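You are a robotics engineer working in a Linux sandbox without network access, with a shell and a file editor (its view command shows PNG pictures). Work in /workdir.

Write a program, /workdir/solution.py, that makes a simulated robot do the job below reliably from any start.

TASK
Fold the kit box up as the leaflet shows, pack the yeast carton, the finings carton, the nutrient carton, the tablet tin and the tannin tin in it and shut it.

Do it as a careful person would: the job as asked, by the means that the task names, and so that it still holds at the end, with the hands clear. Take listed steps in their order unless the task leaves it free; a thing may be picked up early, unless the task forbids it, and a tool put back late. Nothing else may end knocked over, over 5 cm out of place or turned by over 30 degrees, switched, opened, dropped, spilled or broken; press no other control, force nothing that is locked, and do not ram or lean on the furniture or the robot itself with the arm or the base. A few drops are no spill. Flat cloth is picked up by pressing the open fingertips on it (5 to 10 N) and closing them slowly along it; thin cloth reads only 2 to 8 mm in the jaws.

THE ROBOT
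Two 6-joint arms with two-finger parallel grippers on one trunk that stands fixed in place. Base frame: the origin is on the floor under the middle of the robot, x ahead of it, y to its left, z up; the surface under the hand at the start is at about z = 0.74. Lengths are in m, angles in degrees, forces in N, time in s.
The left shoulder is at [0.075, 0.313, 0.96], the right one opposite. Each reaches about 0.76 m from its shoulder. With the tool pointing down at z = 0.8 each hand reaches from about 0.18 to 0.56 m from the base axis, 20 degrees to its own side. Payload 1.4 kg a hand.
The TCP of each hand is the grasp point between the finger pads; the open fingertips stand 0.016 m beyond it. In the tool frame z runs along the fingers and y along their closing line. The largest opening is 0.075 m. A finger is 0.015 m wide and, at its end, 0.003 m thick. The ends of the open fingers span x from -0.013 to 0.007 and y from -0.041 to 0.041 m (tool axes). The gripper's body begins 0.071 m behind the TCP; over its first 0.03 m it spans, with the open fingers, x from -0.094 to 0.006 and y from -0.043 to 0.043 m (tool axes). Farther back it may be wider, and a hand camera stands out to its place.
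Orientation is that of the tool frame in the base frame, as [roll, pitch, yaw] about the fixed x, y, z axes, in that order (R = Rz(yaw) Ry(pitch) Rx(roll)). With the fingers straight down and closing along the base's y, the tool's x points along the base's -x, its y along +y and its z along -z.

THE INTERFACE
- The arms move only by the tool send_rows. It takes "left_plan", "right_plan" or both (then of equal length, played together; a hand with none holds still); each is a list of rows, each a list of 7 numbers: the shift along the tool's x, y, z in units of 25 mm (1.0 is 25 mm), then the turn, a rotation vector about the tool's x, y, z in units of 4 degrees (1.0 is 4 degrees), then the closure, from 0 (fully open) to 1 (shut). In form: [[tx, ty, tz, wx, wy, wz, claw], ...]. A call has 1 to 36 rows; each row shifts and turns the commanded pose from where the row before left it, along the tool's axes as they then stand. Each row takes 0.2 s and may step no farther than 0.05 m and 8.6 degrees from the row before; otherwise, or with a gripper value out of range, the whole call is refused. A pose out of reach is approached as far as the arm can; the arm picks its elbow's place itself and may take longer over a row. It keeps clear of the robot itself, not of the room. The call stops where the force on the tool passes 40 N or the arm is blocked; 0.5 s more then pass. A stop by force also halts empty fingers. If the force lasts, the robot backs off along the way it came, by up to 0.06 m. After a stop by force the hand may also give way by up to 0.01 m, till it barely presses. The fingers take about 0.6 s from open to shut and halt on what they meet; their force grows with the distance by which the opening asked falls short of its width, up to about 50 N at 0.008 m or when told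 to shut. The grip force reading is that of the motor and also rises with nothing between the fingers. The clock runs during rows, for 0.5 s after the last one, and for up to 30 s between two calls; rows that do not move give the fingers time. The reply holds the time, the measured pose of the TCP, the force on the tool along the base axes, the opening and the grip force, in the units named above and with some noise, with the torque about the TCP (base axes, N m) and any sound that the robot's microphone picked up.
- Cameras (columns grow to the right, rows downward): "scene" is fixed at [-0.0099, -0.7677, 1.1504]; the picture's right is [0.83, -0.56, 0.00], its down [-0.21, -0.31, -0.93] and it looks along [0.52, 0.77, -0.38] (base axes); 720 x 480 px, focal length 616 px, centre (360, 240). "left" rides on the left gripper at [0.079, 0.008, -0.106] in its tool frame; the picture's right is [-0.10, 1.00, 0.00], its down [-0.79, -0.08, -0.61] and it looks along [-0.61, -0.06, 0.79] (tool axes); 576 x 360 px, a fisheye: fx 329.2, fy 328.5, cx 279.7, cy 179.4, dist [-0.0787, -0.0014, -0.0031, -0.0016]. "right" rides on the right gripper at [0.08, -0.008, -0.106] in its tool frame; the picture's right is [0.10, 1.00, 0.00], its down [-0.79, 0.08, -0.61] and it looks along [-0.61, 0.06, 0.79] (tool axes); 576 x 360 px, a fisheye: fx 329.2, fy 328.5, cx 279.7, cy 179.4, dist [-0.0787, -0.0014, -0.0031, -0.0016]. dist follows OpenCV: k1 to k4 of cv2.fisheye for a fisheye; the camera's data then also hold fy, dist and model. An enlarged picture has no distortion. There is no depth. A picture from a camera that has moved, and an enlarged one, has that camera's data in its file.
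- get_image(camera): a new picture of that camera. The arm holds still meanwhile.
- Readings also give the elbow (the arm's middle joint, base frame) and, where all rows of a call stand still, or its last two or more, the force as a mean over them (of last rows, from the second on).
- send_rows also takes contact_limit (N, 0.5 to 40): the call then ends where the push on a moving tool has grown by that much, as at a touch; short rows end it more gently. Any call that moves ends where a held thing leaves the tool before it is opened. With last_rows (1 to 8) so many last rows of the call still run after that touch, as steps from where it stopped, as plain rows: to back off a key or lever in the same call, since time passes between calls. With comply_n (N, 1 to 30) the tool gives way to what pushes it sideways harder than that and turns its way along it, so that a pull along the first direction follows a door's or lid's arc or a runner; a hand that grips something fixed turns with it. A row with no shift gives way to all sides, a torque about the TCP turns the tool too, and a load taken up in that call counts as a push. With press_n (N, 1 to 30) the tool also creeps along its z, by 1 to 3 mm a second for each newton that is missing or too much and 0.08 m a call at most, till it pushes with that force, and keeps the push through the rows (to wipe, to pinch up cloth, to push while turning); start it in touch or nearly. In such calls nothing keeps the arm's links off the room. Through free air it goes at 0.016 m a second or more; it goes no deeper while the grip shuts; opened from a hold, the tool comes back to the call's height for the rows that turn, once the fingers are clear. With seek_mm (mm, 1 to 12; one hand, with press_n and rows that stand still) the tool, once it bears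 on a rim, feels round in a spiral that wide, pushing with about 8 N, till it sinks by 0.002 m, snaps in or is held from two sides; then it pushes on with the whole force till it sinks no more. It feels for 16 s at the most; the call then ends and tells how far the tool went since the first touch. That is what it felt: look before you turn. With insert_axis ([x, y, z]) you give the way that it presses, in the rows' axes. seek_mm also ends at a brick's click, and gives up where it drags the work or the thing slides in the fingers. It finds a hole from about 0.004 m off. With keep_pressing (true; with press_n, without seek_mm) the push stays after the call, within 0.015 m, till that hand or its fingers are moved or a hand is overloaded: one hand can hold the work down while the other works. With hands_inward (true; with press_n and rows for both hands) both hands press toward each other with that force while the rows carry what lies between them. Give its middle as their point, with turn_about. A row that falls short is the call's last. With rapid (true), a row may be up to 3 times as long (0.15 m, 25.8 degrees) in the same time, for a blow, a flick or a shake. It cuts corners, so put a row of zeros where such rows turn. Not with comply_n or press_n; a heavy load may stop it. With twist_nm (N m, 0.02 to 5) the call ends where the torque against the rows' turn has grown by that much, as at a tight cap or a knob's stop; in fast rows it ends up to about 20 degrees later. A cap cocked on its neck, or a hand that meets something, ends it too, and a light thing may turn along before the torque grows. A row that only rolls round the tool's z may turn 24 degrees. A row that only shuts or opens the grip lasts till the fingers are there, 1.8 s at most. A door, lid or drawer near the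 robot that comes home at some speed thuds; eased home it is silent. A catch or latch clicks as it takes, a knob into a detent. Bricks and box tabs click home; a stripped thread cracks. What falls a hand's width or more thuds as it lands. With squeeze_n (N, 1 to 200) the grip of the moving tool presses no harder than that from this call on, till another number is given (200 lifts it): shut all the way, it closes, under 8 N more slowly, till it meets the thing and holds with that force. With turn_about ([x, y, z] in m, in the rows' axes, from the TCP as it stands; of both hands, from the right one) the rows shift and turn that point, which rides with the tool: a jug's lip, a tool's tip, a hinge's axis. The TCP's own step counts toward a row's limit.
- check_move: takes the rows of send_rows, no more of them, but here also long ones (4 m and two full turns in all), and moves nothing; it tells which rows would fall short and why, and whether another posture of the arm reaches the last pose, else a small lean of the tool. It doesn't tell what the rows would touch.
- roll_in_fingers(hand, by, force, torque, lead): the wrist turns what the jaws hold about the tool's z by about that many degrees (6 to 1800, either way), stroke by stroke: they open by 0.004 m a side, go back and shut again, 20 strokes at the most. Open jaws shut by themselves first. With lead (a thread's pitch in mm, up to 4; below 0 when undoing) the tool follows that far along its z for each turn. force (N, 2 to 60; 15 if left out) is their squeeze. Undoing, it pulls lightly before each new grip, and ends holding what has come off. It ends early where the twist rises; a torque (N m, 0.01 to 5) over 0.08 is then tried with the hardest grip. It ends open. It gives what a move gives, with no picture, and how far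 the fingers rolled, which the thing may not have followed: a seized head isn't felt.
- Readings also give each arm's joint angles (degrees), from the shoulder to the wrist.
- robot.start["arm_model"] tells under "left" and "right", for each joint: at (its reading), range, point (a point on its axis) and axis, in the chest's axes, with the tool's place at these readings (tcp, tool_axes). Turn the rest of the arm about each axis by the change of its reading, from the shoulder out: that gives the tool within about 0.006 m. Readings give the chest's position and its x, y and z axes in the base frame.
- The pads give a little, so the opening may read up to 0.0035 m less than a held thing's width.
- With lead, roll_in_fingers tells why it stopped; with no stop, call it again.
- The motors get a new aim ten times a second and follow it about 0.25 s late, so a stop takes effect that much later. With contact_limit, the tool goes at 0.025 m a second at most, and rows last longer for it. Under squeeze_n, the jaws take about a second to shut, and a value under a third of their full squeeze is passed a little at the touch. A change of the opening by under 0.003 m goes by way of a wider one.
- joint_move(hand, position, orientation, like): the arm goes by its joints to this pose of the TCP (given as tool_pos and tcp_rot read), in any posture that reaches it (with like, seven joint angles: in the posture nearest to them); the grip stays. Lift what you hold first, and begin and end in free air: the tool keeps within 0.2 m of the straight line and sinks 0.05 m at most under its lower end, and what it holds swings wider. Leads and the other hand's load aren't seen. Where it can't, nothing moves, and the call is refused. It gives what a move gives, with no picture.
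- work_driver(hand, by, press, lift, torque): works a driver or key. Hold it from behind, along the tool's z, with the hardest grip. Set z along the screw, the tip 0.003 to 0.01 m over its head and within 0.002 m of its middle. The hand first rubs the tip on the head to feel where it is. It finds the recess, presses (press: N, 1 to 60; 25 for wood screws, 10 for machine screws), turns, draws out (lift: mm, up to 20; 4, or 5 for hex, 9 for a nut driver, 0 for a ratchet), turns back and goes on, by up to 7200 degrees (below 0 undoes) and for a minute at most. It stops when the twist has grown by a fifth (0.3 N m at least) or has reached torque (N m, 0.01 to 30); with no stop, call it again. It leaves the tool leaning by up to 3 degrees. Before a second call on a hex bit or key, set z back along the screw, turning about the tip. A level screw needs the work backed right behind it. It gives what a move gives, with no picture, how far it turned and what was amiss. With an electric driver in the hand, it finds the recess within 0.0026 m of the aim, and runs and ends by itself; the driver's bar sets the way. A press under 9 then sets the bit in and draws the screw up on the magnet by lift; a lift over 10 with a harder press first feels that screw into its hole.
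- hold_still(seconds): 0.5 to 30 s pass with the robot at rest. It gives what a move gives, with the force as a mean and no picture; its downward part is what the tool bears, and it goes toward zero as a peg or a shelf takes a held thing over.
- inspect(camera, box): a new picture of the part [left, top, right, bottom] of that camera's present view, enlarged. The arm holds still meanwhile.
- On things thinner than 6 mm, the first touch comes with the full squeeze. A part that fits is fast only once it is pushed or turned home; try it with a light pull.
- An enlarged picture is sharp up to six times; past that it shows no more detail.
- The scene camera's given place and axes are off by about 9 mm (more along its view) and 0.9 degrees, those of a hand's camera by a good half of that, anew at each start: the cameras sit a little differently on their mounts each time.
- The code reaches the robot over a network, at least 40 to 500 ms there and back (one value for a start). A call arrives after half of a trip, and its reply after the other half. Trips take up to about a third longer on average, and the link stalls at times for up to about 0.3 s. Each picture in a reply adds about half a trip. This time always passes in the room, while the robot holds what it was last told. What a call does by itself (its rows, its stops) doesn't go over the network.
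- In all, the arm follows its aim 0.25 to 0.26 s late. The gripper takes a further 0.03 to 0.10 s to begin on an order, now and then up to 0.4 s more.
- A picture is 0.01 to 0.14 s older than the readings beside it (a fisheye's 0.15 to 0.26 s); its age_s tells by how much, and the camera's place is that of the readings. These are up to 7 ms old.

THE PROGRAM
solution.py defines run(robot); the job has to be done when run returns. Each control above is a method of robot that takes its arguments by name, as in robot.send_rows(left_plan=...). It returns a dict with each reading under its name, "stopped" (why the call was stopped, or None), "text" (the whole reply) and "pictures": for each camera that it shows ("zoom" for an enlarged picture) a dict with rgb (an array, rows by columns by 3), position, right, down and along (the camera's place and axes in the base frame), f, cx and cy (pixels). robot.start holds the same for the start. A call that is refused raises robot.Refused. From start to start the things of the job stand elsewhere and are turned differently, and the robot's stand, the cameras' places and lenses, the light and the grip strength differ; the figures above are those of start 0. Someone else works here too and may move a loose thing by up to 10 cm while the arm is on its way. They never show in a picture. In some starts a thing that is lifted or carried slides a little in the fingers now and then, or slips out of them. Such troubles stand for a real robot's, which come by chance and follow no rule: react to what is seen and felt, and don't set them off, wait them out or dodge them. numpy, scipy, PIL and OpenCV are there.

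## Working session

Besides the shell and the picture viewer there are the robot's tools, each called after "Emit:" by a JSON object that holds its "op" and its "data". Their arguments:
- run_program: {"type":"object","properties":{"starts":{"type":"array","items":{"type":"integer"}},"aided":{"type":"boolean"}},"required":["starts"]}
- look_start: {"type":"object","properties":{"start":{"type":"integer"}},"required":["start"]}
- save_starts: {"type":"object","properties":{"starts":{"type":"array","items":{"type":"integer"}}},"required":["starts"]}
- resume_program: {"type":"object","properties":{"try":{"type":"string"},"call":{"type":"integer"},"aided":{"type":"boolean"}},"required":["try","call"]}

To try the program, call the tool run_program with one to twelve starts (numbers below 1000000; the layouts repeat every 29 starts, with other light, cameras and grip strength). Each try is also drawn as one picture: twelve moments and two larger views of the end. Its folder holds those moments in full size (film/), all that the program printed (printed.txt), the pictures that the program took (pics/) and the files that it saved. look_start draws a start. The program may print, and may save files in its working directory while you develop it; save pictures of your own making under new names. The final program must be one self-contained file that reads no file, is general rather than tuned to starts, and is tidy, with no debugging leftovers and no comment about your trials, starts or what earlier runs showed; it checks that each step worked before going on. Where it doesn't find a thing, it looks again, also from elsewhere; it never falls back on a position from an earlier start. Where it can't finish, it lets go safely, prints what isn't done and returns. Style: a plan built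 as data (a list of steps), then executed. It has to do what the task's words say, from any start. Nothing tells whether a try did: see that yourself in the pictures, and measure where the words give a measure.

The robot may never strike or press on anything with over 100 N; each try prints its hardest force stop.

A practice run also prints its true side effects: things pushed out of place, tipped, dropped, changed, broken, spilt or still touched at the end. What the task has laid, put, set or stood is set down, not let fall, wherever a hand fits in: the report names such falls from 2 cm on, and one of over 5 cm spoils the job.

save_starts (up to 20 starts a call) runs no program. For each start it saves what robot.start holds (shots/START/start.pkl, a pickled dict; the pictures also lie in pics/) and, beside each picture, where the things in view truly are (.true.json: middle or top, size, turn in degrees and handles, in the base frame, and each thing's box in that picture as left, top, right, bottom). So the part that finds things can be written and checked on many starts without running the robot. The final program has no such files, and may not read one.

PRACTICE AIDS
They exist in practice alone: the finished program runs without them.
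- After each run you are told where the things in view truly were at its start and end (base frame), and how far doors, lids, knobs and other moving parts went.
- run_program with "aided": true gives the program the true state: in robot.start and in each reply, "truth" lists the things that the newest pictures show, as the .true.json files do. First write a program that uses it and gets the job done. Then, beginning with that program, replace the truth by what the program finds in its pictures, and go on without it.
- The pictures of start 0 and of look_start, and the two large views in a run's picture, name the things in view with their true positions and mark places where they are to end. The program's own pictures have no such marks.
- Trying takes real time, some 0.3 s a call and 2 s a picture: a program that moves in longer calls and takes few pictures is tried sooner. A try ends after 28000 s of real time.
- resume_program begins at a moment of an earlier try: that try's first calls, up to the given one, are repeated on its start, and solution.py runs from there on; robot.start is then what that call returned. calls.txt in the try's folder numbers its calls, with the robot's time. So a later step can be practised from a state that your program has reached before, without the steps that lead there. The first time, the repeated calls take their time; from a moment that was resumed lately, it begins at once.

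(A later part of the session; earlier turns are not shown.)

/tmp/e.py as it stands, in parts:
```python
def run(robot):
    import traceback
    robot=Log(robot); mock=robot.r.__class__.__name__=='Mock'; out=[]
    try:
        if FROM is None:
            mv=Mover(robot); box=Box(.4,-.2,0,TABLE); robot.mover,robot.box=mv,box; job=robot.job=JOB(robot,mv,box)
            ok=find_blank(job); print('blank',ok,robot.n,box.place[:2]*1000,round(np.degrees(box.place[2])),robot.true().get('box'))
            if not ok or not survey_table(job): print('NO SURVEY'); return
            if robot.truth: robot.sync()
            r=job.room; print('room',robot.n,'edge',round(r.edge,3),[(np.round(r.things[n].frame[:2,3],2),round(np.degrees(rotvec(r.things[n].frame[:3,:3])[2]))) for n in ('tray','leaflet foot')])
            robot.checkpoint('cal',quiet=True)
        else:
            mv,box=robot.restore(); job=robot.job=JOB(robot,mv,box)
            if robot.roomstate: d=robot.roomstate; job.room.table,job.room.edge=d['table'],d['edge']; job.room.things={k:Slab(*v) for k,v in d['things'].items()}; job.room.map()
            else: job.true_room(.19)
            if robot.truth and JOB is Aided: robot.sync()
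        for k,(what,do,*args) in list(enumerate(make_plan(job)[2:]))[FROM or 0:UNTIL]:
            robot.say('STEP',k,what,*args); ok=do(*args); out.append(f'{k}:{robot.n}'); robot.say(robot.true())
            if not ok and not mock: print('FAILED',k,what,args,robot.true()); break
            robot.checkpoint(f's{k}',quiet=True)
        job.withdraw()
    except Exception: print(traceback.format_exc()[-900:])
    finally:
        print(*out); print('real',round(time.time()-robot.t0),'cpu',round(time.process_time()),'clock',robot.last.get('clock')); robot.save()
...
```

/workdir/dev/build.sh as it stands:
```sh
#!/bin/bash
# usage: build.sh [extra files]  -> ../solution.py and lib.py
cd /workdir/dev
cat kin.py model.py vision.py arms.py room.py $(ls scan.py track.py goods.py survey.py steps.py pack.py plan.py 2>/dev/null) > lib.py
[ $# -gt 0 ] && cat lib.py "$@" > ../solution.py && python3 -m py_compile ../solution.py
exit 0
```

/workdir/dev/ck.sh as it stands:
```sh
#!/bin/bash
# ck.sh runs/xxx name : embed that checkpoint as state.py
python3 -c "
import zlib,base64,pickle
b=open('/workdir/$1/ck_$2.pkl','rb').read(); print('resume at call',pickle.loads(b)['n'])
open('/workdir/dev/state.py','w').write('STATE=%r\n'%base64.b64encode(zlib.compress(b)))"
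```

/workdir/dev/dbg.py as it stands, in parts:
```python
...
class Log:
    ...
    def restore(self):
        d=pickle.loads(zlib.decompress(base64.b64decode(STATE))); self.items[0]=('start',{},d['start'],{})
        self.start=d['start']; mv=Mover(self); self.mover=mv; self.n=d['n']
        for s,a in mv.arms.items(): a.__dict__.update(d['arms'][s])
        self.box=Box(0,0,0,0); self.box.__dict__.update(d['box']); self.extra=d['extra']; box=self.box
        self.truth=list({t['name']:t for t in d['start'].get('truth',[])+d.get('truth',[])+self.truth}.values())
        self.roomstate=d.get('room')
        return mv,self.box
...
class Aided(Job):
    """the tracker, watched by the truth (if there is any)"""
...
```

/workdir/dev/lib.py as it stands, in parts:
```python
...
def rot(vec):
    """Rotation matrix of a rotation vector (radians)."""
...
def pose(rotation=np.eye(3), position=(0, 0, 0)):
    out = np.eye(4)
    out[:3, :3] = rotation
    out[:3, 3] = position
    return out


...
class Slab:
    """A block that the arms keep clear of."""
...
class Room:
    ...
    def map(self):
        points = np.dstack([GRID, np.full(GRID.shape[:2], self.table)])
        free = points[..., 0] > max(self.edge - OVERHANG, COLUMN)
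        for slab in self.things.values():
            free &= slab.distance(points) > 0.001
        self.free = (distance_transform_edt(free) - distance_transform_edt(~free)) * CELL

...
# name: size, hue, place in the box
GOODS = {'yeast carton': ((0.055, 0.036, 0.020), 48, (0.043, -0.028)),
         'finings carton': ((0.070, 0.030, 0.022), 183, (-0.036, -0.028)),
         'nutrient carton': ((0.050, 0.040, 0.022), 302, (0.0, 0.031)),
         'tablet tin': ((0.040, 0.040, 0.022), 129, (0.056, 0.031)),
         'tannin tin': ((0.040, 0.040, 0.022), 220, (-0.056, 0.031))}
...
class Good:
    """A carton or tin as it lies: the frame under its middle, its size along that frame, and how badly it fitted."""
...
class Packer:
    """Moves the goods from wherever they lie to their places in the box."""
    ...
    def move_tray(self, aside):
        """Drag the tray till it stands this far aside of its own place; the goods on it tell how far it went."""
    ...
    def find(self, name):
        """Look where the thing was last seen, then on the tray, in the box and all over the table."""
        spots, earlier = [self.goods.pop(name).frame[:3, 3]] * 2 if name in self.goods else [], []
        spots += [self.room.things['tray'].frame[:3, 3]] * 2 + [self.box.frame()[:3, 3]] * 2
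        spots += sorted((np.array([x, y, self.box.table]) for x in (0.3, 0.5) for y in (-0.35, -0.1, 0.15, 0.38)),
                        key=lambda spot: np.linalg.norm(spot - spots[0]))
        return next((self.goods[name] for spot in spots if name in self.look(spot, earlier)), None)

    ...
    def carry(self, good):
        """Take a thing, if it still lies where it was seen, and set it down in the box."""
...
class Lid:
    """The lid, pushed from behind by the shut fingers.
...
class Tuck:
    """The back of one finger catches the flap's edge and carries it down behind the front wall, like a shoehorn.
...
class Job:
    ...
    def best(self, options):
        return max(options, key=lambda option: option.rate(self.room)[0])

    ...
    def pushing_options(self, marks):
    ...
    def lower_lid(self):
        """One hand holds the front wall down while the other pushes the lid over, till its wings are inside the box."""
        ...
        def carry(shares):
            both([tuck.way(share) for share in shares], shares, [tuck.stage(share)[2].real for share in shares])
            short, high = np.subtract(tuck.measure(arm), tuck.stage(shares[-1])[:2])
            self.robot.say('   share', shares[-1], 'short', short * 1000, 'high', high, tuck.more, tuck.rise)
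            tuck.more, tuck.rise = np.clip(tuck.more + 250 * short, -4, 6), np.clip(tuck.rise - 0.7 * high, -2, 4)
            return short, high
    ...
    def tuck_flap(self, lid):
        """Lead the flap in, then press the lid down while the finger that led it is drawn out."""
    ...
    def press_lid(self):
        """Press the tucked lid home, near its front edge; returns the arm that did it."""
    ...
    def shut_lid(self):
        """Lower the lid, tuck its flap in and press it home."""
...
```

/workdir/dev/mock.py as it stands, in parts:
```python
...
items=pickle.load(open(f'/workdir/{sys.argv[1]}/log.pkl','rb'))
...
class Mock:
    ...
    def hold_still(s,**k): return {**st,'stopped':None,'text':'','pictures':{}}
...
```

```bash
cd /workdir/dev; sed -n 831,1234p steps.py
```

```text
    def pull_front(self):
        """Lift the front wall off the table by the inner wall that stands on it."""
        mover, work, rest = self.mover, self.best(self.pulling_options()), self.box.angles['front']
        arm = work.arm
        self.robot.say('pull', work.how, work.rate(self.room))

        def grip(*how):
            return inner_grip(self.box, *work.how['how'], *how)
        self.travel(arm, backed(grip(rest, 0.036), 0.04))
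        mover.line(arm, grip(rest, 0.036), 0.01, free=True)
        self.squeeze(arm, grip(rest), 45)
        mover.follow(arm, [grip(front, 0.0, np.interp(front, [rest, 20], [2, 7.5])) for front in np.linspace(rest + 3, 60, 14)], rest=2)
        mover.follow(arm, [grip(front, 0.0, (front - 30) / 6) for front in np.linspace(55, 30, 7)] + [grip(30, 0.036)], rest=4)
        mover.line(arm, backed(grip(30, 0.036), 0.04), free=True)
        self.locate(arm, {'front': 28, 'top': self.box.angles['top'], 'inner': self.box.angles['inner']})

    def steer(self, arm, front, goal):
        """Correct the push by how far the wall is off its goal; returns the wall's angle."""
        angle, radius = front.measure(arm)
        front.push = np.clip(front.push + (angle - goal) * 0.1, -5, 5)
        self.robot.say('   goal', goal, 'est', angle, 'r', radius * 1000, 'push', front.push)
        return angle

    def hold_for(self, places, holds, works, *needs, least=-1.0):
        """The arm behind the box holds the card down at one of the places, for one of the works; returns that work, or None."""
        self.arrange([Pairs(self.hold_options(1, places, holds), works())], *needs)
        hold, work = self.best_pair(self.hold_options(1, places, holds), works())
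        return work if hold.rate(self.room)[0] > least and self.hold_down(hold, 20) else None

    def push_up(self, work, rest, goal):
        """Get a finger under the wall and push it up to the goal."""
        arm, front, angle = work.arm, work.how['front'], rest
        front.frame = self.box.frame()
        self.robot.say('push up', front.along, front.camera_side)
        self.travel(arm, front.nearing(rest)[0])
        self.mover.line(arm, front.nearing(rest)[1], 0.01, free=True)
        self.mover.line(arm, front.nearing(rest)[2], 0.007)
        self.mover.line(arm, front.raising(rest, rest), 0.007)
        for mark in np.arange(goal, rest + 12, -13)[::-1]:
            self.mover.follow(arm, [front.raising(a, rest) for a in np.linspace(angle, mark, int((mark - angle) / 4) + 2)[1:]])
            angle = mark
            self.steer(arm, front, mark)
        for _ in range(2):
            if self.steer(arm, front, goal) < goal - 5:
                self.mover.follow(arm, [front.raising(goal, rest)] * 2)
        return arm, front

    def creasing_options(self, rest, goal):
        return self.front_options(TOP_Y, rest, lambda front: [front.raising(80, rest), front.raising(goal, rest)])

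    def crease_top(self, least):
        """Bend the crease at the front wall's top; where no hand reaches to hold that wall down, the other pinches it alone."""
        for attempt in range(3):
            if self.folded('top') > least - 4 * attempt or not self.fold_flap('top', 11.5):
                break
            rest, goal = self.folded('top'), 124 + 3 * attempt
            work = self.hold_for(*FRONT_HOLDS, lambda: self.creasing_options(rest, goal), least=-0.15)
            if not work:
                continue
            arm, front = self.push_up(work, rest, goal)
            front.push = 0.0
            self.mover.follow(arm, [front.raising(angle, 70) for angle in np.linspace(goal, 58, 10)] + front.nearing(55)[1::-1])
            self.let_up(self.other(arm))
            self.park(self.other(arm))
            self.locate(arm, {'top': 64 - self.box.angles['inner'], 'inner': self.box.angles['inner']})
        return self.fold_flap('top', least - 8)

    def roll_front(self):
        """Raise the front wall, roll its inner wall in and lock the tabs."""
        angles = self.box.angles

        def works():
            return self.front_options(-END_Y, max(angles['front'], 25), lambda front: [front.rolling(front.STEEP), front.rolling(30), front.clasping(0.015, 0.02)])
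        for attempt in range(7):
            if 'front' in self.box.fixed or attempt > 2 and not self.fold_flap('front', 13):
                break
            work = self.hold_for([(0, y) for y in (-0.015, 0.005, 0.025, 0.05)], HOLDS, works, *[self.pulling_options()] * int(angles['front'] < 13))
            if not work:
                continue
            if angles['front'] < 13:
                self.pull_front()
            if angles['front'] < 13:
                self.let_up(self.other(work.arm))
                continue
            arm, front = work.arm, work.how['front']
            if angles['front'] > 78 and self.folded('top') > 155:
                self.travel(arm, front.astride(0.018, 0.04, 0.075))
                self.mover.line(arm, front.astride(0.018, 0.04, 0.02), 0.01)
                locked = self.lock_front(arm, front)
            else:
                self.mover.clicks = 0
                self.push_up(work, angles['front'], front.UPRIGHT)
                locked = self.straddle(arm, front) and self.lock_front(arm, front)
            height = front.height(arm)
            self.mover.follow(arm, [front.astride(0.012, opening, height) for opening in [arm.opening + 0.004] * 3 + [0.034 if locked else 0.06] * 3])
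            self.mover.line(arm, front.astride(0.012, arm.asked, 0.075), 0.012)
            self.let_up(self.other(arm))
            self.park(self.other(arm))
            if locked:
                self.box.fixed |= {'front', 'top', 'front ear+', 'front ear-'}
            self.locate(arm, ROLLED if locked else {'front': 48, 'top': 55, 'inner': 50})
        return 'front' in self.box.fixed

    def straddle(self, arm, front):
        """Roll the inner wall in, till the hand stands astride the doubled wall."""
        mover = self.mover

        def move(way, grip):
            steps = between(mover.here(arm), way, 0.005, 4)
            mover.follow(arm, [Way(step.tool, way.opening, way.force) for step in steps + steps[-1:]], squeeze_n=grip)
        for lean in (front.STEEP, 48, 38, 28, 17, 6):
            move(front.rolling(lean), 25)
            if arm.opening > arm.asked + 0.006:
                return False
            self.steer(arm, front, front.UPRIGHT)
        for _ in range(5):
            for press in (0, 3, 6):
                move(front.rolling(5, front.radius - 0.023, press), 50)
                self.steer(arm, front, front.UPRIGHT + 3)
                if front.height(arm) < 0.03:
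                    return arm.opening < 0.034
                if front.height(arm) < 0.039:
                    break
            for opening in (0.024, 0.02, 0.016):
                self.squeeze(arm, front.way((0.002, front.height(arm)), 2, opening, (front.push / 3, -10)), 45)
                if front.height(arm) < 0.046 - opening / 2:
                    return True
            front.push /= 2
            mover.follow(arm, [front.way((0.008, front.height(arm) + 0.003), 5, opening) for opening in (0.016, 0.016, 0.024, 0.028)])
        return False

    def lock_front(self, arm, front):
        """One hand holds the rolled wall shut and strokes it down; if need be, the other presses on its top till the tabs click."""
        mover, other = self.mover, self.other(arm)

        def stroke(force):
            wide, top = arm.opening + 0.004 * (arm.asked < arm.opening - 0.002), 0.016 if arm.opening < 0.02 else 0.022
            mover.follow(arm, [front.clasping(front.height(arm), wide)] * 2 + [front.clasping(top, wide, 8 * (front.height(arm) > top))] * 3)
            self.squeeze(arm, front.clasping(top, 0.0), force)
            if mover.clicks < 2:
                mover.follow(arm, [front.clasping(height, 0.0, 15) for height in np.linspace(top, 0.004, 5)[1:]], rest=3)
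                mover.follow(arm, [front.clasping(front.height(arm), 0.0, 2)])
        for force in (12, 22, 50, 50):
            if mover.clicks < 2 and (force < 50 or arm.opening > 0.0125):
                stroke(force)
            if not 0.007 < arm.opening < 0.032:
                return False
        for force in (14, 9):
            if mover.clicks < 2 and arm.opening < 0.0125:
                height = front.height(arm)
                self.squeeze(arm, front.clasping(height, 0.0, 2), force)
                mover.follow(arm, [front.clasping(max(0.004, height - 0.004), 0.0, press) for press in (7, 13)], rest=3)
                mover.follow(arm, [front.clasping(front.height(arm), 0.0, 2)])
        if mover.clicks < 2 and arm.opening > 0.0125:
            stroke(50)
        if mover.clicks < 2 and 0.007 < arm.opening < 0.017:
            self.let_up(other)
            self.press_ridge(other, front, stroke)
        return mover.clicks >= 2

    def ridge_options(self, arm, alongs, behind, reach=0.0):
        """Ways to lay a finger across the rolled wall's top, from behind it (1) or from before it (-1)."""
        options = []
        for along, swing, (lean, camera) in itertools.product(alongs, (0, 20, -20), ((55, 90), (55, -90), (46, 90), (46, -90), (36, 0))):
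            slant = turn(UP, swing + 90 - 90 * behind) @ turn([-1, 0, 0], lean)
            tool = hand(np.zeros(3), slant @ -UP, slant @ turn(UP, camera) @ [0, -1, 0])
            edges = finger_edges(tool, 0.0)
            onward = behind * edges[:, 1]
            lowest = edges[np.argmax(onward - 2 * edges[:, 2] - (onward > onward[edges[:, 2].argmin()] + 0.013 + reach))]
            way = Way(self.box.frame() @ pose(position=[along, 0.005 - END_Y + 0.001 * behind, 0.0545] - lowest) @ tool, 0.0)
            options.append(Option(arm, [lifted(way, 0.015), way], self.box, ('front', 'top', 'inner', 'front ear+', 'front ear-'),
                                  abs(swing) / 1000 + (lean == 46) * 0.03))
        return options

    def press_ridge(self, arm, front, stroke):
        """Press the rolled wall's top down, at one place after another across it, while the other hand strokes it."""
        mover, options = self.mover, []
        beside = self.room.postures(self.other(arm), [front.clasping(height, 0.012) for height in (0.02, -0.015)])[1]
        for along, swing, lean, camera in itertools.product((0.07, 0.085), (0, 20, -20), (36, 44, 50), (0, 40)):
            slant = turn(UP, swing) @ turn([-1, 0, 0], lean)
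            tool = hand([along * front.camera_side, 0.005 - END_Y, 0.058], slant @ -UP, slant @ turn(UP, camera * front.camera_side) @ [0, -1, 0])
            way = Way(self.box.frame() @ tool, 0.0)
            options.append(Option(arm, [lifted(way, 0.012), way], self.box, ('front', 'top', 'inner', 'front ear+', 'front ear-'), abs(swing) / 2000 + lean / 400))

        def apart(option):
            return self.room.apart(self.room.postures(arm, [lifted(option.ways[1], -sink) for sink in (0.0, 0.04)])[1], beside)
        ridge = max(options, key=lambda option: min(option.rate(self.room)[0], apart(option) + 0.14 - option.cost))
        self.robot.say('ridge', ridge.rate(self.room) + ridge.cost, apart(ridge), ridge.cost)
        onward = self.box.frame()[:3, :3] @ [0, -1, 0]

        def at(reach, lift=0.0, press=0.0):
            return Way(pose(position=reach * onward + lift * UP) @ ridge.ways[1].tool, 0.0, press * (0.2 * onward - UP))
        mover.line(arm, Way(pose(position=0.03 * UP - 0.04 * onward) @ arm.tool(), 0.0), free=True)
        self.travel(arm, at(-0.07, 0.05))
        for reach, force in ((0.004, 10), (-0.001, 10), (0.008, 14), (-0.005, 10), (0.002, 7)):
            if mover.line(arm, at(reach, 0.01), 0.012, free=True):
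                continue
            mover.trim(arm, 0.002)
            mover.follow(arm, [at(reach, 0.005), at(reach), at(reach, 0, 3), at(reach, 0, 3), at(reach, 0, 7)], rest=2)
            if arm.tool()[2, 3] > at(reach, -0.013).tool[2, 3]:
                mover.follow(arm, [at(reach, 0, press) for press in (12, 17, 22)], rest=3)
                if mover.clicks < 2:
                    stroke(force)
            mover.follow(arm, [at(reach, 0, 10), at(reach, 0, 4), at(reach), at(reach, 0.01)])
            if mover.clicks >= 2 or not 0.007 < self.other(arm).opening < 0.03:
                break
        mover.line(arm, at(-0.03, 0.025))

    # ---- the lid
    def floor_holds(self):
        """Holds on the floor that leave room for the lid to come upright."""
        raised = copy.deepcopy(self.box)
        raised.angles.update(back=92, lid=16)
        holds = self.hold_options(-1, [(0, y) for y in (-0.032, -0.02, -0.005, 0.01)], pruned=1.0)
        for hold in holds:
            hold.keep_off(panel_slabs(raised, set(PANELS) - {'lid', 'flap', 'wing+', 'wing-'}), 0.008)
        return [hold for hold in holds if hold.cap > max(other.cap for other in holds) - 0.1]

    def pushing_options(self, marks):
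        options = []
        for camera, swing in itertools.product((60, -60, 90, -90, 120, -120), (0, -20, 20, -40, 40)):
            lid = Lid(self.box, camera, swing)
            ways = lid.nearing(*marks(lid)[0][:3]) + [lid.way(*mark) for mark in marks(lid)]
            option = Option(self.arm_at(1), ways, self.box, ('back', 'lid', 'flap', 'wing+', 'wing-', 'back ear+', 'back ear-', 'side+', 'side-'),
                            abs(swing) / 1000 + abs(abs(camera) - 90) / 1000, lid=lid, marks=marks)
            option.keep_off([Slab(self.box.frame(), [-1, -1, -1], [1, 1, 0])])
            options.append(option)
        return options

    def push_lid(self, option):
        arm, lid = option.arm, option.how['lid']
        self.robot.say('push', option.rate(self.room), option.cost, lid.camera, lid.swing)
        self.travel(arm, option.ways[0])
        marks = option.how['marks'](lid)
        for way in lid.nearing(*marks[0][:3])[1:]:
            self.mover.line(arm, way, 0.012, free=True)
        for pair in zip(marks, marks[1:]):
            self.mover.follow(arm, lid.path(*pair))
        return marks[-1]

    def raise_back(self):
        """One hand holds the floor down, the other gets under the lid and pushes the back wall upright."""
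        angles, hold = self.box.angles, None
        for _ in range(7):
            if angles['back'] > 32:
                break
            flat = self.lid_angle() < 8
            marks = Lid.prising if flat else Lid.raising
            if hold is None:
                self.arrange(self.floor_holds(), self.pushing_options(marks))
                hold = self.best(self.floor_holds())
                if not self.hold_down(hold, 20):
                    hold = None
                    continue
            work = self.best(self.pushing_options(marks))
            arm, lid = work.arm, work.how['lid']
            back = [(18, 12, lid.FOOT, 0)] if flat else [(65, 10, 0.09, 0), (46, 3, lid.FAR, 0)]
            self.mover.follow(arm, lid.path(self.push_lid(work), *back))
            for way in lid.nearing(*back[-1][:3])[::-1]:
                self.mover.line(arm, way, free=True)
            self.locate(arm, {'back': 14 if flat else 42, 'lid': 5})
        if hold:
            self.let_up(hold.arm)
        return angles['back'] > 32

    def ridge_holds(self):
        holds = self.ridge_options(self.arm_at(-1), (0.0, -0.03, 0.03), -1)
        for hold in holds:
            hold.keep_off([Slab(self.box.panel('flap', back=90, lid=55), [-WING_X, FLAP_Y, 0], [WING_X, FLAP_END, CARD])])
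            hold.ways[0] = self.off_ridge(hold.ways[1].tool)[-2]
        return holds

    def off_ridge(self, tool):
        """Ways that draw a finger off the front wall's top and out from under the flap."""
        return [Way(pose(position=self.box.frame()[:3, :3] @ [0, -back, lift]) @ tool, 0.0)
                for back, lift in ((0, 0.003), (0.005, 0.007), (0.018, 0.01), (0.04, 0.014), (0.06, 0.025), (0.07, 0.045))]

    def tuck_options(self):
        options = []
        for along, side in itertools.product((0.0, -0.02, 0.02), (1, -1)):
            tuck = Tuck(self.box, along, side)
            options.append(Option(self.arm_at(-1), [lifted(tuck.way(0, 0.02), 0.04), tuck.way(0.4), tuck.way(1), tuck.seated(0.02)],
                                  self.box, HINGES, abs(along), tuck=tuck))
        return options

    def lower_lid(self):
        """One hand holds the front wall down while the other pushes the lid over, till its wings are inside the box."""
        self.arrange(self.ridge_holds(), self.pushing_options(Lid.shutting), self.tuck_options())
        hold, work = self.best(self.ridge_holds()), self.best(self.pushing_options(Lid.shutting))
        self.robot.say('shut', hold.rate(self.room), work.rate(self.room))
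        if not self.hold_down(hold, 16):
            return None
        arm, lid = work.arm, work.how['lid']
        back, angle, radius, push = self.push_lid(work)
        for _ in range(4):
            short = angle - lid.measure(arm)
            self.robot.say('  short', short, push)
            if short < 3:
                break
            push += min(0.2 * short, 2.0)
            self.mover.follow(arm, [lid.way(back, angle, radius, push)], rest=2)
        if short < 5:
            self.mover.follow(arm, [lid.way(90, angle, radius, 5)], rest=2)
        self.mover.follow(hold.arm, self.off_ridge(hold.arm.tool()))
        if short >= 5:
            return None
        self.locate(hold.arm, {'back': 90, 'lid': 60, 'flap': self.box.angles['flap']})
        return lid

    def lead_flap(self, lid, work):
        """One hand keeps the lid down while the other leads the flap in behind the front wall; it backs out if it does not get there."""
        mover, arm, tuck, other = self.mover, work.arm, work.how['tuck'], self.other(work.arm)
        self.robot.say('tuck', work.rate(self.room), tuck.along, tuck.camera_side)
        tuck.take()
        self.travel(arm, lifted(tuck.way(0, 0.02), 0.04))
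        mover.line(arm, tuck.way(0, 0.012), 0.012, free=True)
        mover.trim(arm, 0.002)
        mover.line(arm, tuck.way(0), 0.004)

        def both(ways, shares, pushes):
            holds = [lid.way(90, max(58, tuck.lid(share) - 2), lid.NEAR, 5, push) for share, push in zip(shares, pushes)]
            mover.send({hand: hand.aims(rows + rows[-1:]) for hand, rows in ((arm, ways), (other, holds))})

        def carry(shares):
            both([tuck.way(share) for share in shares], shares, [tuck.stage(share)[2].real for share in shares])
            short, high = np.subtract(tuck.measure(arm), tuck.stage(shares[-1])[:2])
            self.robot.say('   share', shares[-1], 'short', short * 1000, 'high', high, tuck.more, tuck.rise)
            tuck.more, tuck.rise = np.clip(tuck.more + 250 * short, -4, 6), np.clip(tuck.rise - 0.7 * high, -2, 4)
            return short, high
        marks = (0, 0.12, 0.26, 0.4, 0.54, tuck.BENT)
        for a, b in zip(marks, marks[1:]):
            short, high = carry(np.linspace(a, b, 5)[1:])
        for _ in range(3):
            if short > 0.003:
                short, high = carry([tuck.BENT] * 2)
        if short < 0.008:
            short, high = carry(np.linspace(tuck.BENT, 1, 8)[1:])
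            if short < 0.008 and high < 5:
                ways = between(tuck.way(1), tuck.seated(0.02), 0.002)
                both(ways, [1] * len(ways), np.linspace(tuck.stage(1)[2].real, 0, len(ways) + 1)[1:])
                return True
            carry(np.linspace(1, tuck.BENT, 4)[1:])
        tuck.more = -2
        carry(np.linspace(tuck.BENT, 0, 10)[1:])
        mover.follow(arm, [tuck.way(0, 0.01), tuck.way(0, 0.02), lifted(tuck.way(0, 0.025), 0.02), lifted(tuck.way(0, 0.025), 0.04)])
        self.locate(arm, {'back': 90, 'lid': 60, 'flap': 70})
        return False

    def tuck_flap(self, lid):
        """Lead the flap in, then press the lid down while the finger that led it is drawn out."""
        for _ in range(3):
            work = self.best(self.tuck_options())
            if self.lead_flap(lid, work):
                break
        else:
            return False
        mover, arm, tuck, other = self.mover, work.arm, work.how['tuck'], self.other(work.arm)
        mover.follow(other, [lid.way(90, 78, radius, off=off) for radius, off in ((lid.NEAR, 0.003), (lid.NEAR, 0.012), (0.07, 0.02), (lid.TOP, 0.015))])
        mover.follow(other, [lid.way(90, angle, lid.TOP, push) for angle, push in ((76, 0), (78, 1), (80, 3), (81, 5))], rest=2)
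        steps = ((0.017, 2, 82, 5), (0.013, 3, 83, 5), (0.008, 3, 84, 5), (0.002, 3, 84, 6), (-0.005, 2, 85, 6), (-0.015, 0, 85, 6), (-0.04, 0, 85, 6))
        mover.send({arm: arm.aims([tuck.seated(depth, pull) for depth, pull, _, _ in steps + steps[-1:]]),
                    other: other.aims([lid.way(90, angle, lid.TOP, push) for _, _, angle, push in steps + steps[-1:]])})
        mover.follow(other, [lid.way(90, angle, lid.TOP, push) for angle, push in ((87, 8), (89, 11), (90, 14))], rest=3)
        mover.follow(other, [lid.way(90, 90, lid.TOP, push) for push in (9, 4, 0)])
        return True

    def press_lid(self):
        """Press the tucked lid home, near its front edge; returns the arm that did it."""
        def options():
            top = apply(self.box.panel('lid'), [0, FLAP_Y - 0.025, 0])
            return [Option(arm, [lifted(way, 0.02), way], self.box, PANELS, lean / 1000)
                    for arm, lean, yaw, side in itertools.product(self.arms, (0, 20, 35), range(0, 360, 45), (1, -1))
                    for slant in [turn(UP, yaw) @ turn([1, 0, 0], lean)] for way in [Way(hand(top, slant @ -UP, slant @ [side, 0, 0]), 0.0)]]
        option = self.best(options())
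        arm, (above, way) = option.arm, option.ways
        self.park(self.other(arm))
        self.travel(arm, above)
        down = Way(lifted(way, self.box.table + WALL + CARD - apply(way.tool, [0, 0, TIP])[2]).tool, 0.0, -6 * UP)
        self.mover.follow(arm, between(above, down, 0.005) + [Way(down.tool, 0.0, -press * UP) for press in (10, 14)], rest=3)
        self.mover.follow(arm, [down])
        self.let_up(arm)
        return arm

    def lid_angle(self):
        return self.box.angles['back'] + self.box.angles['lid']

    def shut_lid(self):
        """Lower the lid, tuck its flap in and press it home."""
        box, pressed, pusher = self.box, False, self.arm_at(1)
        for _ in range(6):
            if self.lid_angle() > 176 and pressed:
                return True
            pressed = self.lid_angle() > 160
            if pressed:
                self.locate(self.press_lid(), SHUT)
                continue
            lid = self.lower_lid()
            tucked = lid is not None and self.tuck_flap(lid)
            self.let_up(pusher)
            box.angles.update(back=60, lid=60, flap=90 if tucked else box.angles['flap'])
            self.park(pusher)
            self.locate(self.other(pusher), SHUT if tucked else {'back': 85, 'lid': 50} if lid else {'back': 50, 'lid': 30})
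        return False
```

```bash
cd /workdir/dev; cat pack.py
```

```text
# ---------------------------------------------------------------- packing
def grip_way(frame, opening, lean, cant, camera_side):
    """Open fingers round a thing that stands on this frame, closing along the frame's y."""
    slant = turn([0, 1, 0], lean) @ turn([1, 0, 0], cant)
    tool = hand(slant @ [0.003 * camera_side, 0, -0.008], slant @ -UP, slant @ [camera_side, 0, 0])
    return Way(frame @ pose(position=(0.004 - hand_points(tool, opening)[:, 2].min()) * UP) @ tool, opening)


class Transfer:
    """A way to take a thing, which stays where it is when the box is moved, and the ways to set it down in the box."""

    def __init__(self, taking, ease, settings, box):
        self.taking, self.ease, self.settings, self.slabs = taking, ease, settings, panel_slabs(box)

    def rate(self, room, motions=np.eye(4)[None]):
        points, back = room.postures(self.taking.arm, self.taking.ways)[1], np.linalg.inv(motions)
        points = np.einsum('mij,wpj->mwpi', back[:, :3, :3], points) + back[:, None, None, :3, 3]
        clear = np.min([(slab.distance(points) - GIRTH).min((1, 2)) for slab in self.slabs], 0)
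        setting = np.max([setting.rate(room, motions) for setting in self.settings], 0)
        return np.minimum(max(self.ease, 0.03), np.minimum(10 * (clear - 0.012), setting) - self.taking.cost) + 0.7 * min(self.ease - 0.03, 0)


class Later:
    """Stands for work that may wait for another move of the box."""

    @staticmethod
    def rate(_, motions):
        return np.full(len(motions), 0.04)


class Packer:
    """Moves the goods from wherever they lie to their places in the box."""
    OVER = 0.085      # how high a thing is carried

    def __init__(self, job):
        self.job, self.box, self.room, self.mover = job, job.box, job.room, job.mover
        self.goods, self.packed, self.aside = {}, set(), np.zeros(3)

    def look(self, spot, earlier):
        """Look down on a spot, from elsewhere than the earlier camera places, and note the goods that lie there."""
        def worth(cameras):
            apart = [np.linalg.norm(cameras[:, :3, 3] - place, axis=1) for place in earlier] + [np.full(len(cameras), 0.1)]
            return 30 * np.min(apart, 0) - 12 * np.linalg.norm((cameras[:, :3, 3] - spot)[:, :2], axis=1)
        arm = self.nearer_arm(spot)
        self.job.park(self.job.other(arm))
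        picture, camera = self.job.view(arm, spot, (0.27, 0.31), worth)
        earlier.append(camera[:3, 3])
        found = {name: find_good(name, picture, camera, arm.card, self.box.table + CARD) for name in GOODS}
        found = {name: good for name, good in found.items() if good and good.misfit < (0.0065 if self.is_packed(good) else 0.004)}
        self.goods.update(found)
        return found

    def nearer_arm(self, point):
        return self.job.left if point[1] > -0.05 else self.job.right

    def room_needed(self):
        """How far the tray has to go aside, so that the box can be brought to where both arms reach its front wall."""
        job, tray, angles = self.job, self.room.things['tray'].frame, dict(self.box.angles)
        self.box.angles.update(WALLED)
        need, rates = Pairs(job.hold_options(1, *FRONT_HOLDS), job.creasing_options(12, 124)), []
        shifts = np.outer((0.0, 0.095), unit((tray - self.box.frame())[:3, 3] * [0.5, 1, 0]))
        for shift in shifts:
            self.room.put('tray', pose(position=shift) @ tray)
            rates.append(need.rate(self.room, job.motions()[0]).max())
            if rates[0] > -0.03:
                break
        job.robot.say('room', np.array(rates))
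        self.room.put('tray', tray)
        self.box.angles.update(angles)
        return shifts[int(rates[-1] > rates[0] + 0.06)]

    def tray_grip(self, goods, shift):
        """The best place between the goods for the open fingertips to drag the tray by."""
        tray, options = self.room.things.pop('tray'), []
        for arm, along, quarter, yaw in itertools.product(self.job.arms, (0.058, 0.068), range(0, 360, 90), range(0, 360, 45)):
            way = Way(tray.frame @ hand(turn(UP, quarter) @ [along, 0, 0] + 0.004 * UP, -UP, turn(UP, yaw) @ [1, 0, 0]), 0.04)
            options.append(Option(arm, [lifted(way, 0.05), way], self.box))
            options[-1].keep_off([good.slab() for good in goods], 0.004)
        grip = max(options, key=lambda option: option.rate(self.room, np.array([np.eye(4), pose(position=shift)])).min())
        self.job.robot.say('tray', grip.arm.side, grip.rate(self.room), grip.cap, shift * 1000)
        self.room.things['tray'] = tray
        return grip

    def move_tray(self, aside):
        """Drag the tray till it stands this far aside of its own place; the goods on it tell how far it went."""
        for _ in range(3):
            tray, shift = self.room.things['tray'].frame, aside - self.aside
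            if np.linalg.norm(shift) < 0.016:
                break
            earlier = []
            before = {**self.look(tray[:3, 3], earlier), **self.look(tray[:3, 3], earlier)}
            grip = self.tray_grip(before.values(), shift)
            self.job.park(self.job.other(grip.arm))
            self.job.drag(grip, pose(position=shift), 10)
            after = self.look(tray[:3, 3] + shift, [])
            shift = np.median([(after[name].frame - before[name].frame)[:3, 3] for name in after if name in before] or [shift], 0)
            self.job.robot.say('  went', shift * 1000, len(before), len(after))
            self.aside = self.aside + shift
            self.room.put('tray', pose(position=shift) @ tray)
        return np.linalg.norm(aside - self.aside) < 0.04

    def make_room(self):
        return self.move_tray(self.room_needed())

    def find(self, name):
        """Look where the thing was last seen, then on the tray, in the box and all over the table."""
        spots, earlier = [self.goods.pop(name).frame[:3, 3]] * 2 if name in self.goods else [], []
        spots += [self.room.things['tray'].frame[:3, 3]] * 2 + [self.box.frame()[:3, 3]] * 2
        spots += sorted((np.array([x, y, self.box.table]) for x in (0.3, 0.5) for y in (-0.35, -0.1, 0.15, 0.38)),
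                        key=lambda spot: np.linalg.norm(spot - spots[0]))
        return next((self.goods[name] for spot in spots if name in self.look(spot, earlier)), None)

    def is_packed(self, good):
        return (np.abs(apply(inv(self.box.frame()) @ good.frame, good.corners())[:, :2]) < (0.09, 0.066)).all()

    def setting_options(self, name, arm, width, lean, camera_side):
        ways = [grip_way(self.box.frame() @ pose(turn(UP, yaw), [*GOODS[name][2], CARD]), width + 0.012, lean, 0, camera_side) for yaw in (0, 180)]
        return [Option(arm, [lifted(way, self.OVER), way], self.box) for way in ways]

    def taking_options(self, good):
        others = [other.slab() for name, other in self.goods.items() if name != good.name and name not in self.packed]
        options = []
        for yaw in range(0, 180, 30 if good.round else 90):
            width = good.size[0 if yaw == 90 else 1]
            for arm, lean, cant, side in itertools.product(self.job.arms, (0, 15, -15, 30, -30), (0, 12, -12), (1, -1)) if width < 0.058 else ():
                way = grip_way(good.frame @ pose(turn(UP, yaw)), min(width + 0.022, FULL_OPENING), lean, cant, side)
                cost = abs(lean) / 1000 + abs(cant) / 250 + 4 * (width - good.size[:2].min()) + 0.015 * self.job.tried[good.name, arm.side, lean, side]
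                option = Option(arm, [lifted(way, 0.06), way], self.box, PANELS, cost, width=width, lean=lean, side=side)
                option.keep_off(others)
                options.append(option)
        return options

    def transfers(self, good, most=14):
        """The best ways to take a thing, at most two for each way that the hand then holds it."""
        tray = self.room.things.pop('tray')
        rated = sorted(((option.rate(self.room)[0], option) for option in self.taking_options(good)), key=lambda pair: -pair[0])
        self.room.things['tray'] = tray
        transfers, counts = [], Counter()
        for ease, taking in rated:
            hold = taking.arm, taking.how['width'], taking.how['lean'], taking.how['side']
            counts[hold] += 1
            if counts[hold] <= 2 and len(transfers) < most:
                transfers.append(Transfer(taking, ease, self.setting_options(good.name, *hold), self.box))
        return transfers

    def carry(self, good):
        """Take a thing, if it still lies where it was seen, and set it down in the box."""
        job, mover = self.job, self.mover
        transfer = job.best(self.transfers(good, 40))
        taking, setting = transfer.taking, job.best(transfer.settings)
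        arm, width, way = taking.arm, taking.how['width'], taking.ways[1]
        job.robot.say(good.name, arm.side, transfer.rate(self.room), taking.how, good.misfit * 1000)
        job.tried[good.name, arm.side, taking.how['lean'], taking.how['side']] += 1
        job.park(job.other(arm))
        job.travel(arm, Way(lifted(way, 0.06).tool, FULL_OPENING))
        again = find_good(good.name, job.robot.get_image(camera=arm.side)['pictures'][arm.side], arm.camera(), arm.card, self.box.table + CARD)
        if again and again.misfit > max(0.0025, good.misfit) and np.linalg.norm((again.frame - good.frame)[:3, 3]) < 0.012:
            again = Good(good.name, pose(good.frame[:3, :3], (good.frame + again.frame)[:3, 3] / 2), good.size, good.misfit)
        if again is None or again.misfit > 0.004:
            return
        self.goods[good.name], shift = again, (again.frame - good.frame)[:3, 3]
        job.robot.say('  shift', shift * 1000, again.misfit * 1000)
        if np.linalg.norm(shift) > 0.025 or not good.round and abs(again.frame[:3, 0] @ good.frame[:3, 1]) > 0.3:
            return
        way = Way(pose(position=shift) @ way.tool, way.opening)
        mover.line(arm, lifted(way, 0.028), 0.012, free=True)
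        mover.trim(arm, 0.002)
        mover.line(arm, way, 0.008)
        job.squeeze(arm, Way(way.tool, 0.0), 25)
        if abs(arm.opening - width) > 0.007:
            mover.follow(arm, [way], rest=4)
            mover.line(arm, lifted(way, 0.06), free=True)
            return
        mover.line(arm, Way(lifted(way, self.OVER).tool, 0.0), 0.012)
        above, way = (Way(way.tool, 0.0) for way in setting.ways)
        job.travel(arm, above, 0.035)
        if arm.opening < width - 0.007:
            return
        mover.line(arm, lifted(way, 0.03), 0.012)
        mover.trim(arm, 0.002)
        mover.follow(arm, between(mover.here(arm), way, 0.006) + [Way(way.tool, 0.0, -2.5 * UP)], rest=2)
        rests = Way(arm.tool(), 0.0)
        mover.follow(arm, [rests] + [Way(rests.tool, setting.ways[1].opening)], rest=5)
        mover.line(arm, setting.ways[0], 0.012, free=True)
        self.goods[good.name] = Good(good.name, self.box.frame() @ pose(position=[*GOODS[good.name][2], CARD]), good.size, 0.0)

    def pack(self, name):
        for attempt in range(8):
            good = self.find(name)
            if good is None or self.is_packed(good):
                self.packed.add(name)
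                return good is not None
            self.packed.discard(name)
            if attempt:
                self.job.locate(self.nearer_arm(self.box.frame()[:3, 3]))
            if self.job.best(self.transfers(good, 40)).rate(self.room)[0] < 0.03:
                self.job.arrange(self.transfers(good, 24), *[self.transfers(other, 8) + [Later] for other in self.goods.values()
                                                             if other is not good and other.name not in self.packed])
            self.carry(good)
        return False

    def check(self):
        """Look into the box once more, and fetch what is not there."""
        seen = self.look(self.box.frame()[:3, 3], [])
        return all(name in seen and self.is_packed(seen[name]) or self.pack(name) for name in GOODS)
```

```bash
cd /workdir/dev; cat > dry2.py <<'EOF'
def run(robot):
    import traceback
    global find_good
    robot=Log(robot); mv,box=robot.restore(); job=robot.job=Aided(robot,mv,box)
    d=robot.roomstate; job.room.table,job.room.edge=d['table'],d['edge']; job.room.things={k:Slab(*v) for k,v in d['things'].items()}; job.room.map()
    T={t['name']:t for t in robot.truth}
    def fg(name,*a):
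        t=T[name]; return Good(name,pose(rot([0,0,np.radians(t['yaw'])]),[t['centre'][0],t['centre'][1],.743])@pose(position=(0,0,0)),np.array(GOODS[name][0]),0.001)
    find_good=fg
    p=Packer(job)
    def go(n,f):
        t=time.process_time()
        try: print(n,f(),robot.n,round(time.process_time()-t,1))
        except Exception: print(n,traceback.format_exc()[-1200:])
    if WHAT=='shut':
        go('lower',lambda:job.lower_lid())
        lid=job.best(job.pushing_options(Lid.shutting)).how['lid']; box.angles.update(back=90,lid=60)
        go('tuck',lambda:job.tuck_flap(lid))
        m=Tuck.measure; Tuck.measure=lambda s,a:(m(s,a)[0]+0.02,m(s,a)[1]); box.angles.update(back=90,lid=60)
        go('tuck fail',lambda:job.tuck_flap(lid)); Tuck.measure=m
        box.angles.update(back=88,lid=88,flap=90)
        go('press',lambda:job.press_lid().side)
        box.angles.update(back=85,lid=50,flap=70)
        go('shut',lambda:job.shut_lid())
    if WHAT=='back':
        go('raise',job.raise_back)
        go('find',lambda:p.find('yeast carton') is not None)
        go('carry',lambda:p.carry(p.goods['yeast carton']))
    if WHAT=='tray':
        go('room',p.make_room); print(p.aside)
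        go('back',lambda:p.move_tray(np.zeros(3)))
EOF
t(){ n=$(./ck.sh runs/$1 $2|awk '{print $4}'); (cat dry2.py; echo "WHAT='$3'") > /tmp/d.py; ./build.sh dbg.py state.py /tmp/d.py; timeout 250 python3 -u mock.py runs/$1 $n; grep '^#' /tmp/mock/trace.txt | cut -c1-110 | tail -$4; }
t 083_start41 s21 shut 12; t 083_start52 s14 back 8; t 083_start39 cal tray 12
```

```text
lower <<run_path>.Lid object at 0x7f93f11ae450> 1005 1.8
tuck True 1020 0.4
tuck fail False 1063 2.3
press right 1070 0.2
shut True 1112 3.1
mock calls 118
#    share 0.68 short 2.55 high 4.34 -1.30 -2.00
#    share 0.00 short 20.31 high -1.94 -2 -2.00
# shut [0.15] [0.15]
# push [0.15] 0.00 90 0
#   short -35.87 5.60
# tuck [0.15] 0.00 1
#    share 0.12 short -5.36 high 1.41 0.00 0.00
#    share 0.26 short -8.53 high 1.44 -1.34 -0.98
#    share 0.40 short -6.09 high -0.27 -3.47 -1.99
#    share 0.54 short -5.61 high -0.14 -4.00 -1.81
#    share 0.68 short -6.28 high 0.22 -4.00 -1.71
#    share 1.00 short -7.15 high 2.01 -4.00 -1.86
raise True 826 8.0
find True 830 0.2
carry None 838 0.6
mock calls 51
# arrange [-0.67] [0.03] [ 40. 120.   0.] -40.00
# push [0.03] 0.02 90 -20
# push [0.05] 0.05 60 -20
# yeast carton left [0.06] {width: np.float64(0.036), lean: 0, side: -1} 1.00
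#   shift [0. 0. 0.] 1.00
room False 92 2.6
[0. 0. 0.]
back True 92 0.0
mock calls 25
# room [-0.16  0.07]
# tray left [0.15] 0.15 [13.68 94.01  0.  ]
#   went [0. 0. 0.] 5 5
# tray left [0.15] 0.15 [13.68 94.01  0.  ]
#   went [0. 0. 0.] 5 5
# tray left [0.15] 0.15 [13.68 94.01  0.  ]
#   went [0. 0. 0.] 5 5
```

```bash
cd /workdir/dev; cat > ../solution.py <<'EOF'
import time
def run(robot):
    print('t0', time.time() % 10000)
    for _ in range(12): robot.hold_still(seconds=2)
    print('t1', time.time() % 10000)
EOF
```

```text
(no output)
```

Emit:
{"op": "run_program", "data": {"starts": [39], "aided": true}}

```text
start 39: the program ran to its end; ended at 31 s after 12 calls; force stops 0; side effects: none; picture: runs/084_start39/film.png
truly, at the start (base frame, m): kit box middle [0.277, -0.329, 0.741], turned 4.0 degrees; yeast carton middle [0.431, 0.064, 0.754], turned 167.0 degrees; kit box inside top [0.277, -0.327, 0.743], turned 4.0 degrees; finings carton middle [0.406, 0.144, 0.755], turned 167.0 degrees; nutrient carton middle [0.463, 0.205, 0.755], turned 167.0 degrees; tablet tin middle [0.339, 0.085, 0.755], turned 167.0 degrees; tannin tin middle [0.371, 0.226, 0.755], turned 167.0 degrees; kit box lid middle [0.264, -0.122, 0.741], turned to 0.0 degrees (shut 90.0, open 0.0); kit box right lid wing middle [0.38, -0.112, 0.741], turned to 0.0 degrees (shut 90.0, open 0.0); kit box back wall middle [0.271, -0.223, 0.741], turned to -0.0 degrees (shut 90.0, open 0.0); kit box lid flap middle [0.258, -0.026, 0.741], turned to 0.0 degrees (shut 90.0, open 0.0); kit box right back ear middle [0.396, -0.216, 0.741], turned to 0.0 degrees (shut 90.0, open 0.0); kit box left lid wing middle [0.148, -0.126, 0.741], turned to 0.0 degrees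 (shut 90.0, open 0.0); kit box left back ear middle [0.145, -0.232, 0.741], turned to 0.0 degrees (shut 90.0, open 0.0); kit box right side middle [0.403, -0.321, 0.741], turned to 0.0 degrees (shut 90.0, open 0.0); kit box left side middle [0.151, -0.337, 0.741], turned to 0.0 degrees (shut 90.0, open 0.0)
truly, at the end (base frame, m): kit box middle [0.277, -0.329, 0.741], turned 4.0 degrees; yeast carton middle [0.431, 0.064, 0.754], turned 167.0 degrees; kit box inside top [0.277, -0.327, 0.743], turned 4.0 degrees; finings carton middle [0.406, 0.144, 0.755], turned 167.0 degrees; nutrient carton middle [0.463, 0.205, 0.755], turned 167.0 degrees; tablet tin middle [0.339, 0.085, 0.755], turned 167.0 degrees; tannin tin middle [0.371, 0.226, 0.755], turned 167.0 degrees; kit box lid middle [0.264, -0.122, 0.741], turned to 0.0 degrees (shut 90.0, open 0.0); kit box right lid wing middle [0.38, -0.112, 0.741], turned to 0.0 degrees (shut 90.0, open 0.0); kit box back wall middle [0.271, -0.223, 0.741], turned to -0.0 degrees (shut 90.0, open 0.0); kit box lid flap middle [0.258, -0.026, 0.741], turned to 0.0 degrees (shut 90.0, open 0.0); kit box right back ear middle [0.396, -0.216, 0.741], turned to 0.0 degrees (shut 90.0, open 0.0); kit box left lid wing middle [0.148, -0.126, 0.741], turned to 0.0 degrees (shut 90.0, open 0.0); kit box left back ear middle [0.145, -0.232, 0.741], turned to 0.0 degrees (shut 90.0, open 0.0); kit box right side middle [0.403, -0.321, 0.741], turned to 0.0 degrees (shut 90.0, open 0.0); kit box left side middle [0.151, -0.337, 0.741], turned to 0.0 degrees (shut 90.0, open 0.0)
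truly, parts that move: kit box lid turns from 90 (shut) to 0 (open) degrees: 0 at the start, 0 to 0 on the way, 0 at the end; kit box right lid wing turns from 90 (shut) to 0 (open) degrees: 0 at the start, 0 to 0 on the way, 0 at the end; kit box back wall turns from 90 (shut) to 0 (open) degrees: -0 at the start, -0 to -0 on the way, -0 at the end; kit box lid flap turns from 90 (shut) to 0 (open) degrees: 0 at the start, 0 to 0 on the way, 0 at the end; kit box right back ear turns from 90 (shut) to 0 (open) degrees: 0 at the start, 0 to 0 on the way, 0 at the end; kit box left lid wing turns from 90 (shut) to 0 (open) degrees: 0 at the start, 0 to 0 on the way, 0 at the end; kit box left back ear turns from 90 (shut) to 0 (open) degrees: 0 at the start, 0 to 0 on the way, 0 at the end; kit box right side turns from 90 (shut) to 0 (open) degrees: 0 at the start, 0 to 0 on the way, 0 at the end
t0 8493.600679159164
t1 8511.603679895401
```

Emit:
{"op": "run_program", "data": {"starts": [53], "aided": true}}

```text
start 53: the program ran to its end; ended at 32 s after 12 calls; force stops 0; side effects: none; picture: runs/085_start53/film.png
truly, at the start (base frame, m): kit box middle [0.317, -0.347, 0.741], turned 5.0 degrees; yeast carton middle [0.394, 0.055, 0.754], turned 99.0 degrees; kit box inside top [0.317, -0.345, 0.743], turned 5.0 degrees; finings carton middle [0.458, 0.108, 0.755], turned 99.0 degrees; nutrient carton middle [0.536, 0.079, 0.755], turned 99.0 degrees; tablet tin middle [0.378, 0.148, 0.755], turned 99.0 degrees; tannin tin middle [0.52, 0.172, 0.755], turned 99.0 degrees; kit box lid middle [0.301, -0.14, 0.741], turned to 0.0 degrees (shut 90.0, open 0.0); kit box back wall middle [0.309, -0.241, 0.741], turned to -0.0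 degrees (shut 90.0, open 0.0); kit box left lid wing middle [0.185, -0.146, 0.741], turned to 0.0 degrees (shut 90.0, open 0.0); kit box lid flap middle [0.293, -0.044, 0.741], turned to 0.0 degrees (shut 90.0, open 0.0); kit box right lid wing middle [0.416, -0.128, 0.741], turned to 0.0 degrees (shut 90.0, open 0.0); kit box left back ear middle [0.183, -0.251, 0.741], turned to 0.0 degrees (shut 90.0, open 0.0); kit box right back ear middle [0.434, -0.231, 0.741], turned to 0.0 degrees (shut 90.0, open 0.0); kit box left side middle [0.191, -0.357, 0.741], turned to 0.0 degrees (shut 90.0, open 0.0); kit box right side middle [0.443, -0.336, 0.741], turned to 0.0 degrees (shut 90.0, open 0.0)
truly, at the end (base frame, m): kit box middle [0.317, -0.347, 0.741], turned 5.0 degrees; yeast carton middle [0.394, 0.055, 0.754], turned 99.0 degrees; kit box inside top [0.317, -0.345, 0.743], turned 5.0 degrees; finings carton middle [0.458, 0.108, 0.755], turned 99.0 degrees; nutrient carton middle [0.536, 0.079, 0.755], turned 99.0 degrees; tablet tin middle [0.378, 0.148, 0.755], turned 99.0 degrees; tannin tin middle [0.52, 0.172, 0.755], turned 99.0 degrees; kit box lid middle [0.301, -0.14, 0.741], turned to 0.0 degrees (shut 90.0, open 0.0); kit box back wall middle [0.309, -0.241, 0.741], turned to -0.0 degrees (shut 90.0, open 0.0); kit box left lid wing middle [0.185, -0.146, 0.741], turned to 0.0 degrees (shut 90.0, open 0.0); kit box lid flap middle [0.293, -0.044, 0.741], turned to 0.0 degrees (shut 90.0, open 0.0); kit box right lid wing middle [0.416, -0.128, 0.741], turned to 0.0 degrees (shut 90.0, open 0.0); kit box left back ear middle [0.183, -0.251, 0.741], turned to 0.0 degrees (shut 90.0, open 0.0); kit box right back ear middle [0.434, -0.231, 0.741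], turned to 0.0 degrees (shut 90.0, open 0.0); kit box left side middle [0.191, -0.357, 0.741], turned to 0.0 degrees (shut 90.0, open 0.0); kit box right side middle [0.443, -0.336, 0.741], turned to 0.0 degrees (shut 90.0, open 0.0)
truly, parts that move: kit box lid turns from 90 (shut) to 0 (open) degrees: 0 at the start, 0 to 0 on the way, 0 at the end; kit box back wall turns from 90 (shut) to 0 (open) degrees: -0 at the start, -0 to -0 on the way, -0 at the end; kit box left lid wing turns from 90 (shut) to 0 (open) degrees: 0 at the start, 0 to 0 on the way, 0 at the end; kit box lid flap turns from 90 (shut) to 0 (open) degrees: 0 at the start, 0 to 0 on the way, 0 at the end; kit box right lid wing turns from 90 (shut) to 0 (open) degrees: 0 at the start, 0 to 0 on the way, 0 at the end; kit box left back ear turns from 90 (shut) to 0 (open) degrees: 0 at the start, 0 to 0 on the way, 0 at the end; kit box right back ear turns from 90 (shut) to 0 (open) degrees: 0 at the start, 0 to 0 on the way, 0 at the end; kit box left side turns from 90 (shut) to 0 (open) degrees: 0 at the start, 0 to 0 on the way, 0 at the end
t0 8567.150094032288
t1 8588.884307384491
```

```bash
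cd /workdir/dev; sed 's/^        job.withdraw()$/        print("aside",PLAN[2][1].__self__.aside, [(t["name"],t["centre"]) for t in robot.truth if "tin" in t["name"][-3:]]); print(PLAN[2][1].__self__.move_tray(np.zeros(3)),PLAN[2][1].__self__.aside); job.withdraw()/; s/list(enumerate(make_plan(job)\[2:\]))/list(enumerate((PLAN:=make_plan(job))[2:]))/' exp30.py > /tmp/e.py; echo "JOB,FROM,UNTIL=Aided,None,1" >> /tmp/e.py; ./build.sh dbg.py /tmp/e.py; tail -9 ../solution.py | cut -c1-200
```

```text
        for k,(what,do,*args) in list(enumerate((PLAN:=make_plan(job))[2:]))[FROM or 0:UNTIL]:
            robot.say('STEP',k,what,*args); ok=do(*args); out.append(f'{k}:{robot.n}'); robot.say(robot.true())
            if not ok and not mock: print('FAILED',k,what,args,robot.true()); break
            robot.checkpoint(f's{k}',quiet=True)
        print("aside",PLAN[2][1].__self__.aside, [(t["name"],t["centre"]) for t in robot.truth if "tin" in t["name"][-3:]]); print(PLAN[2][1].__self__.move_tray(np.zeros(3)),PLAN[2][1].__self__.aside)
    except Exception: print(traceback.format_exc()[-900:])
    finally:
        print(*out); print('real',round(time.time()-robot.t0),'cpu',round(time.process_time()),'clock',robot.last.get('clock')); robot.save()
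JOB,FROM,UNTIL=Aided,None,1
```

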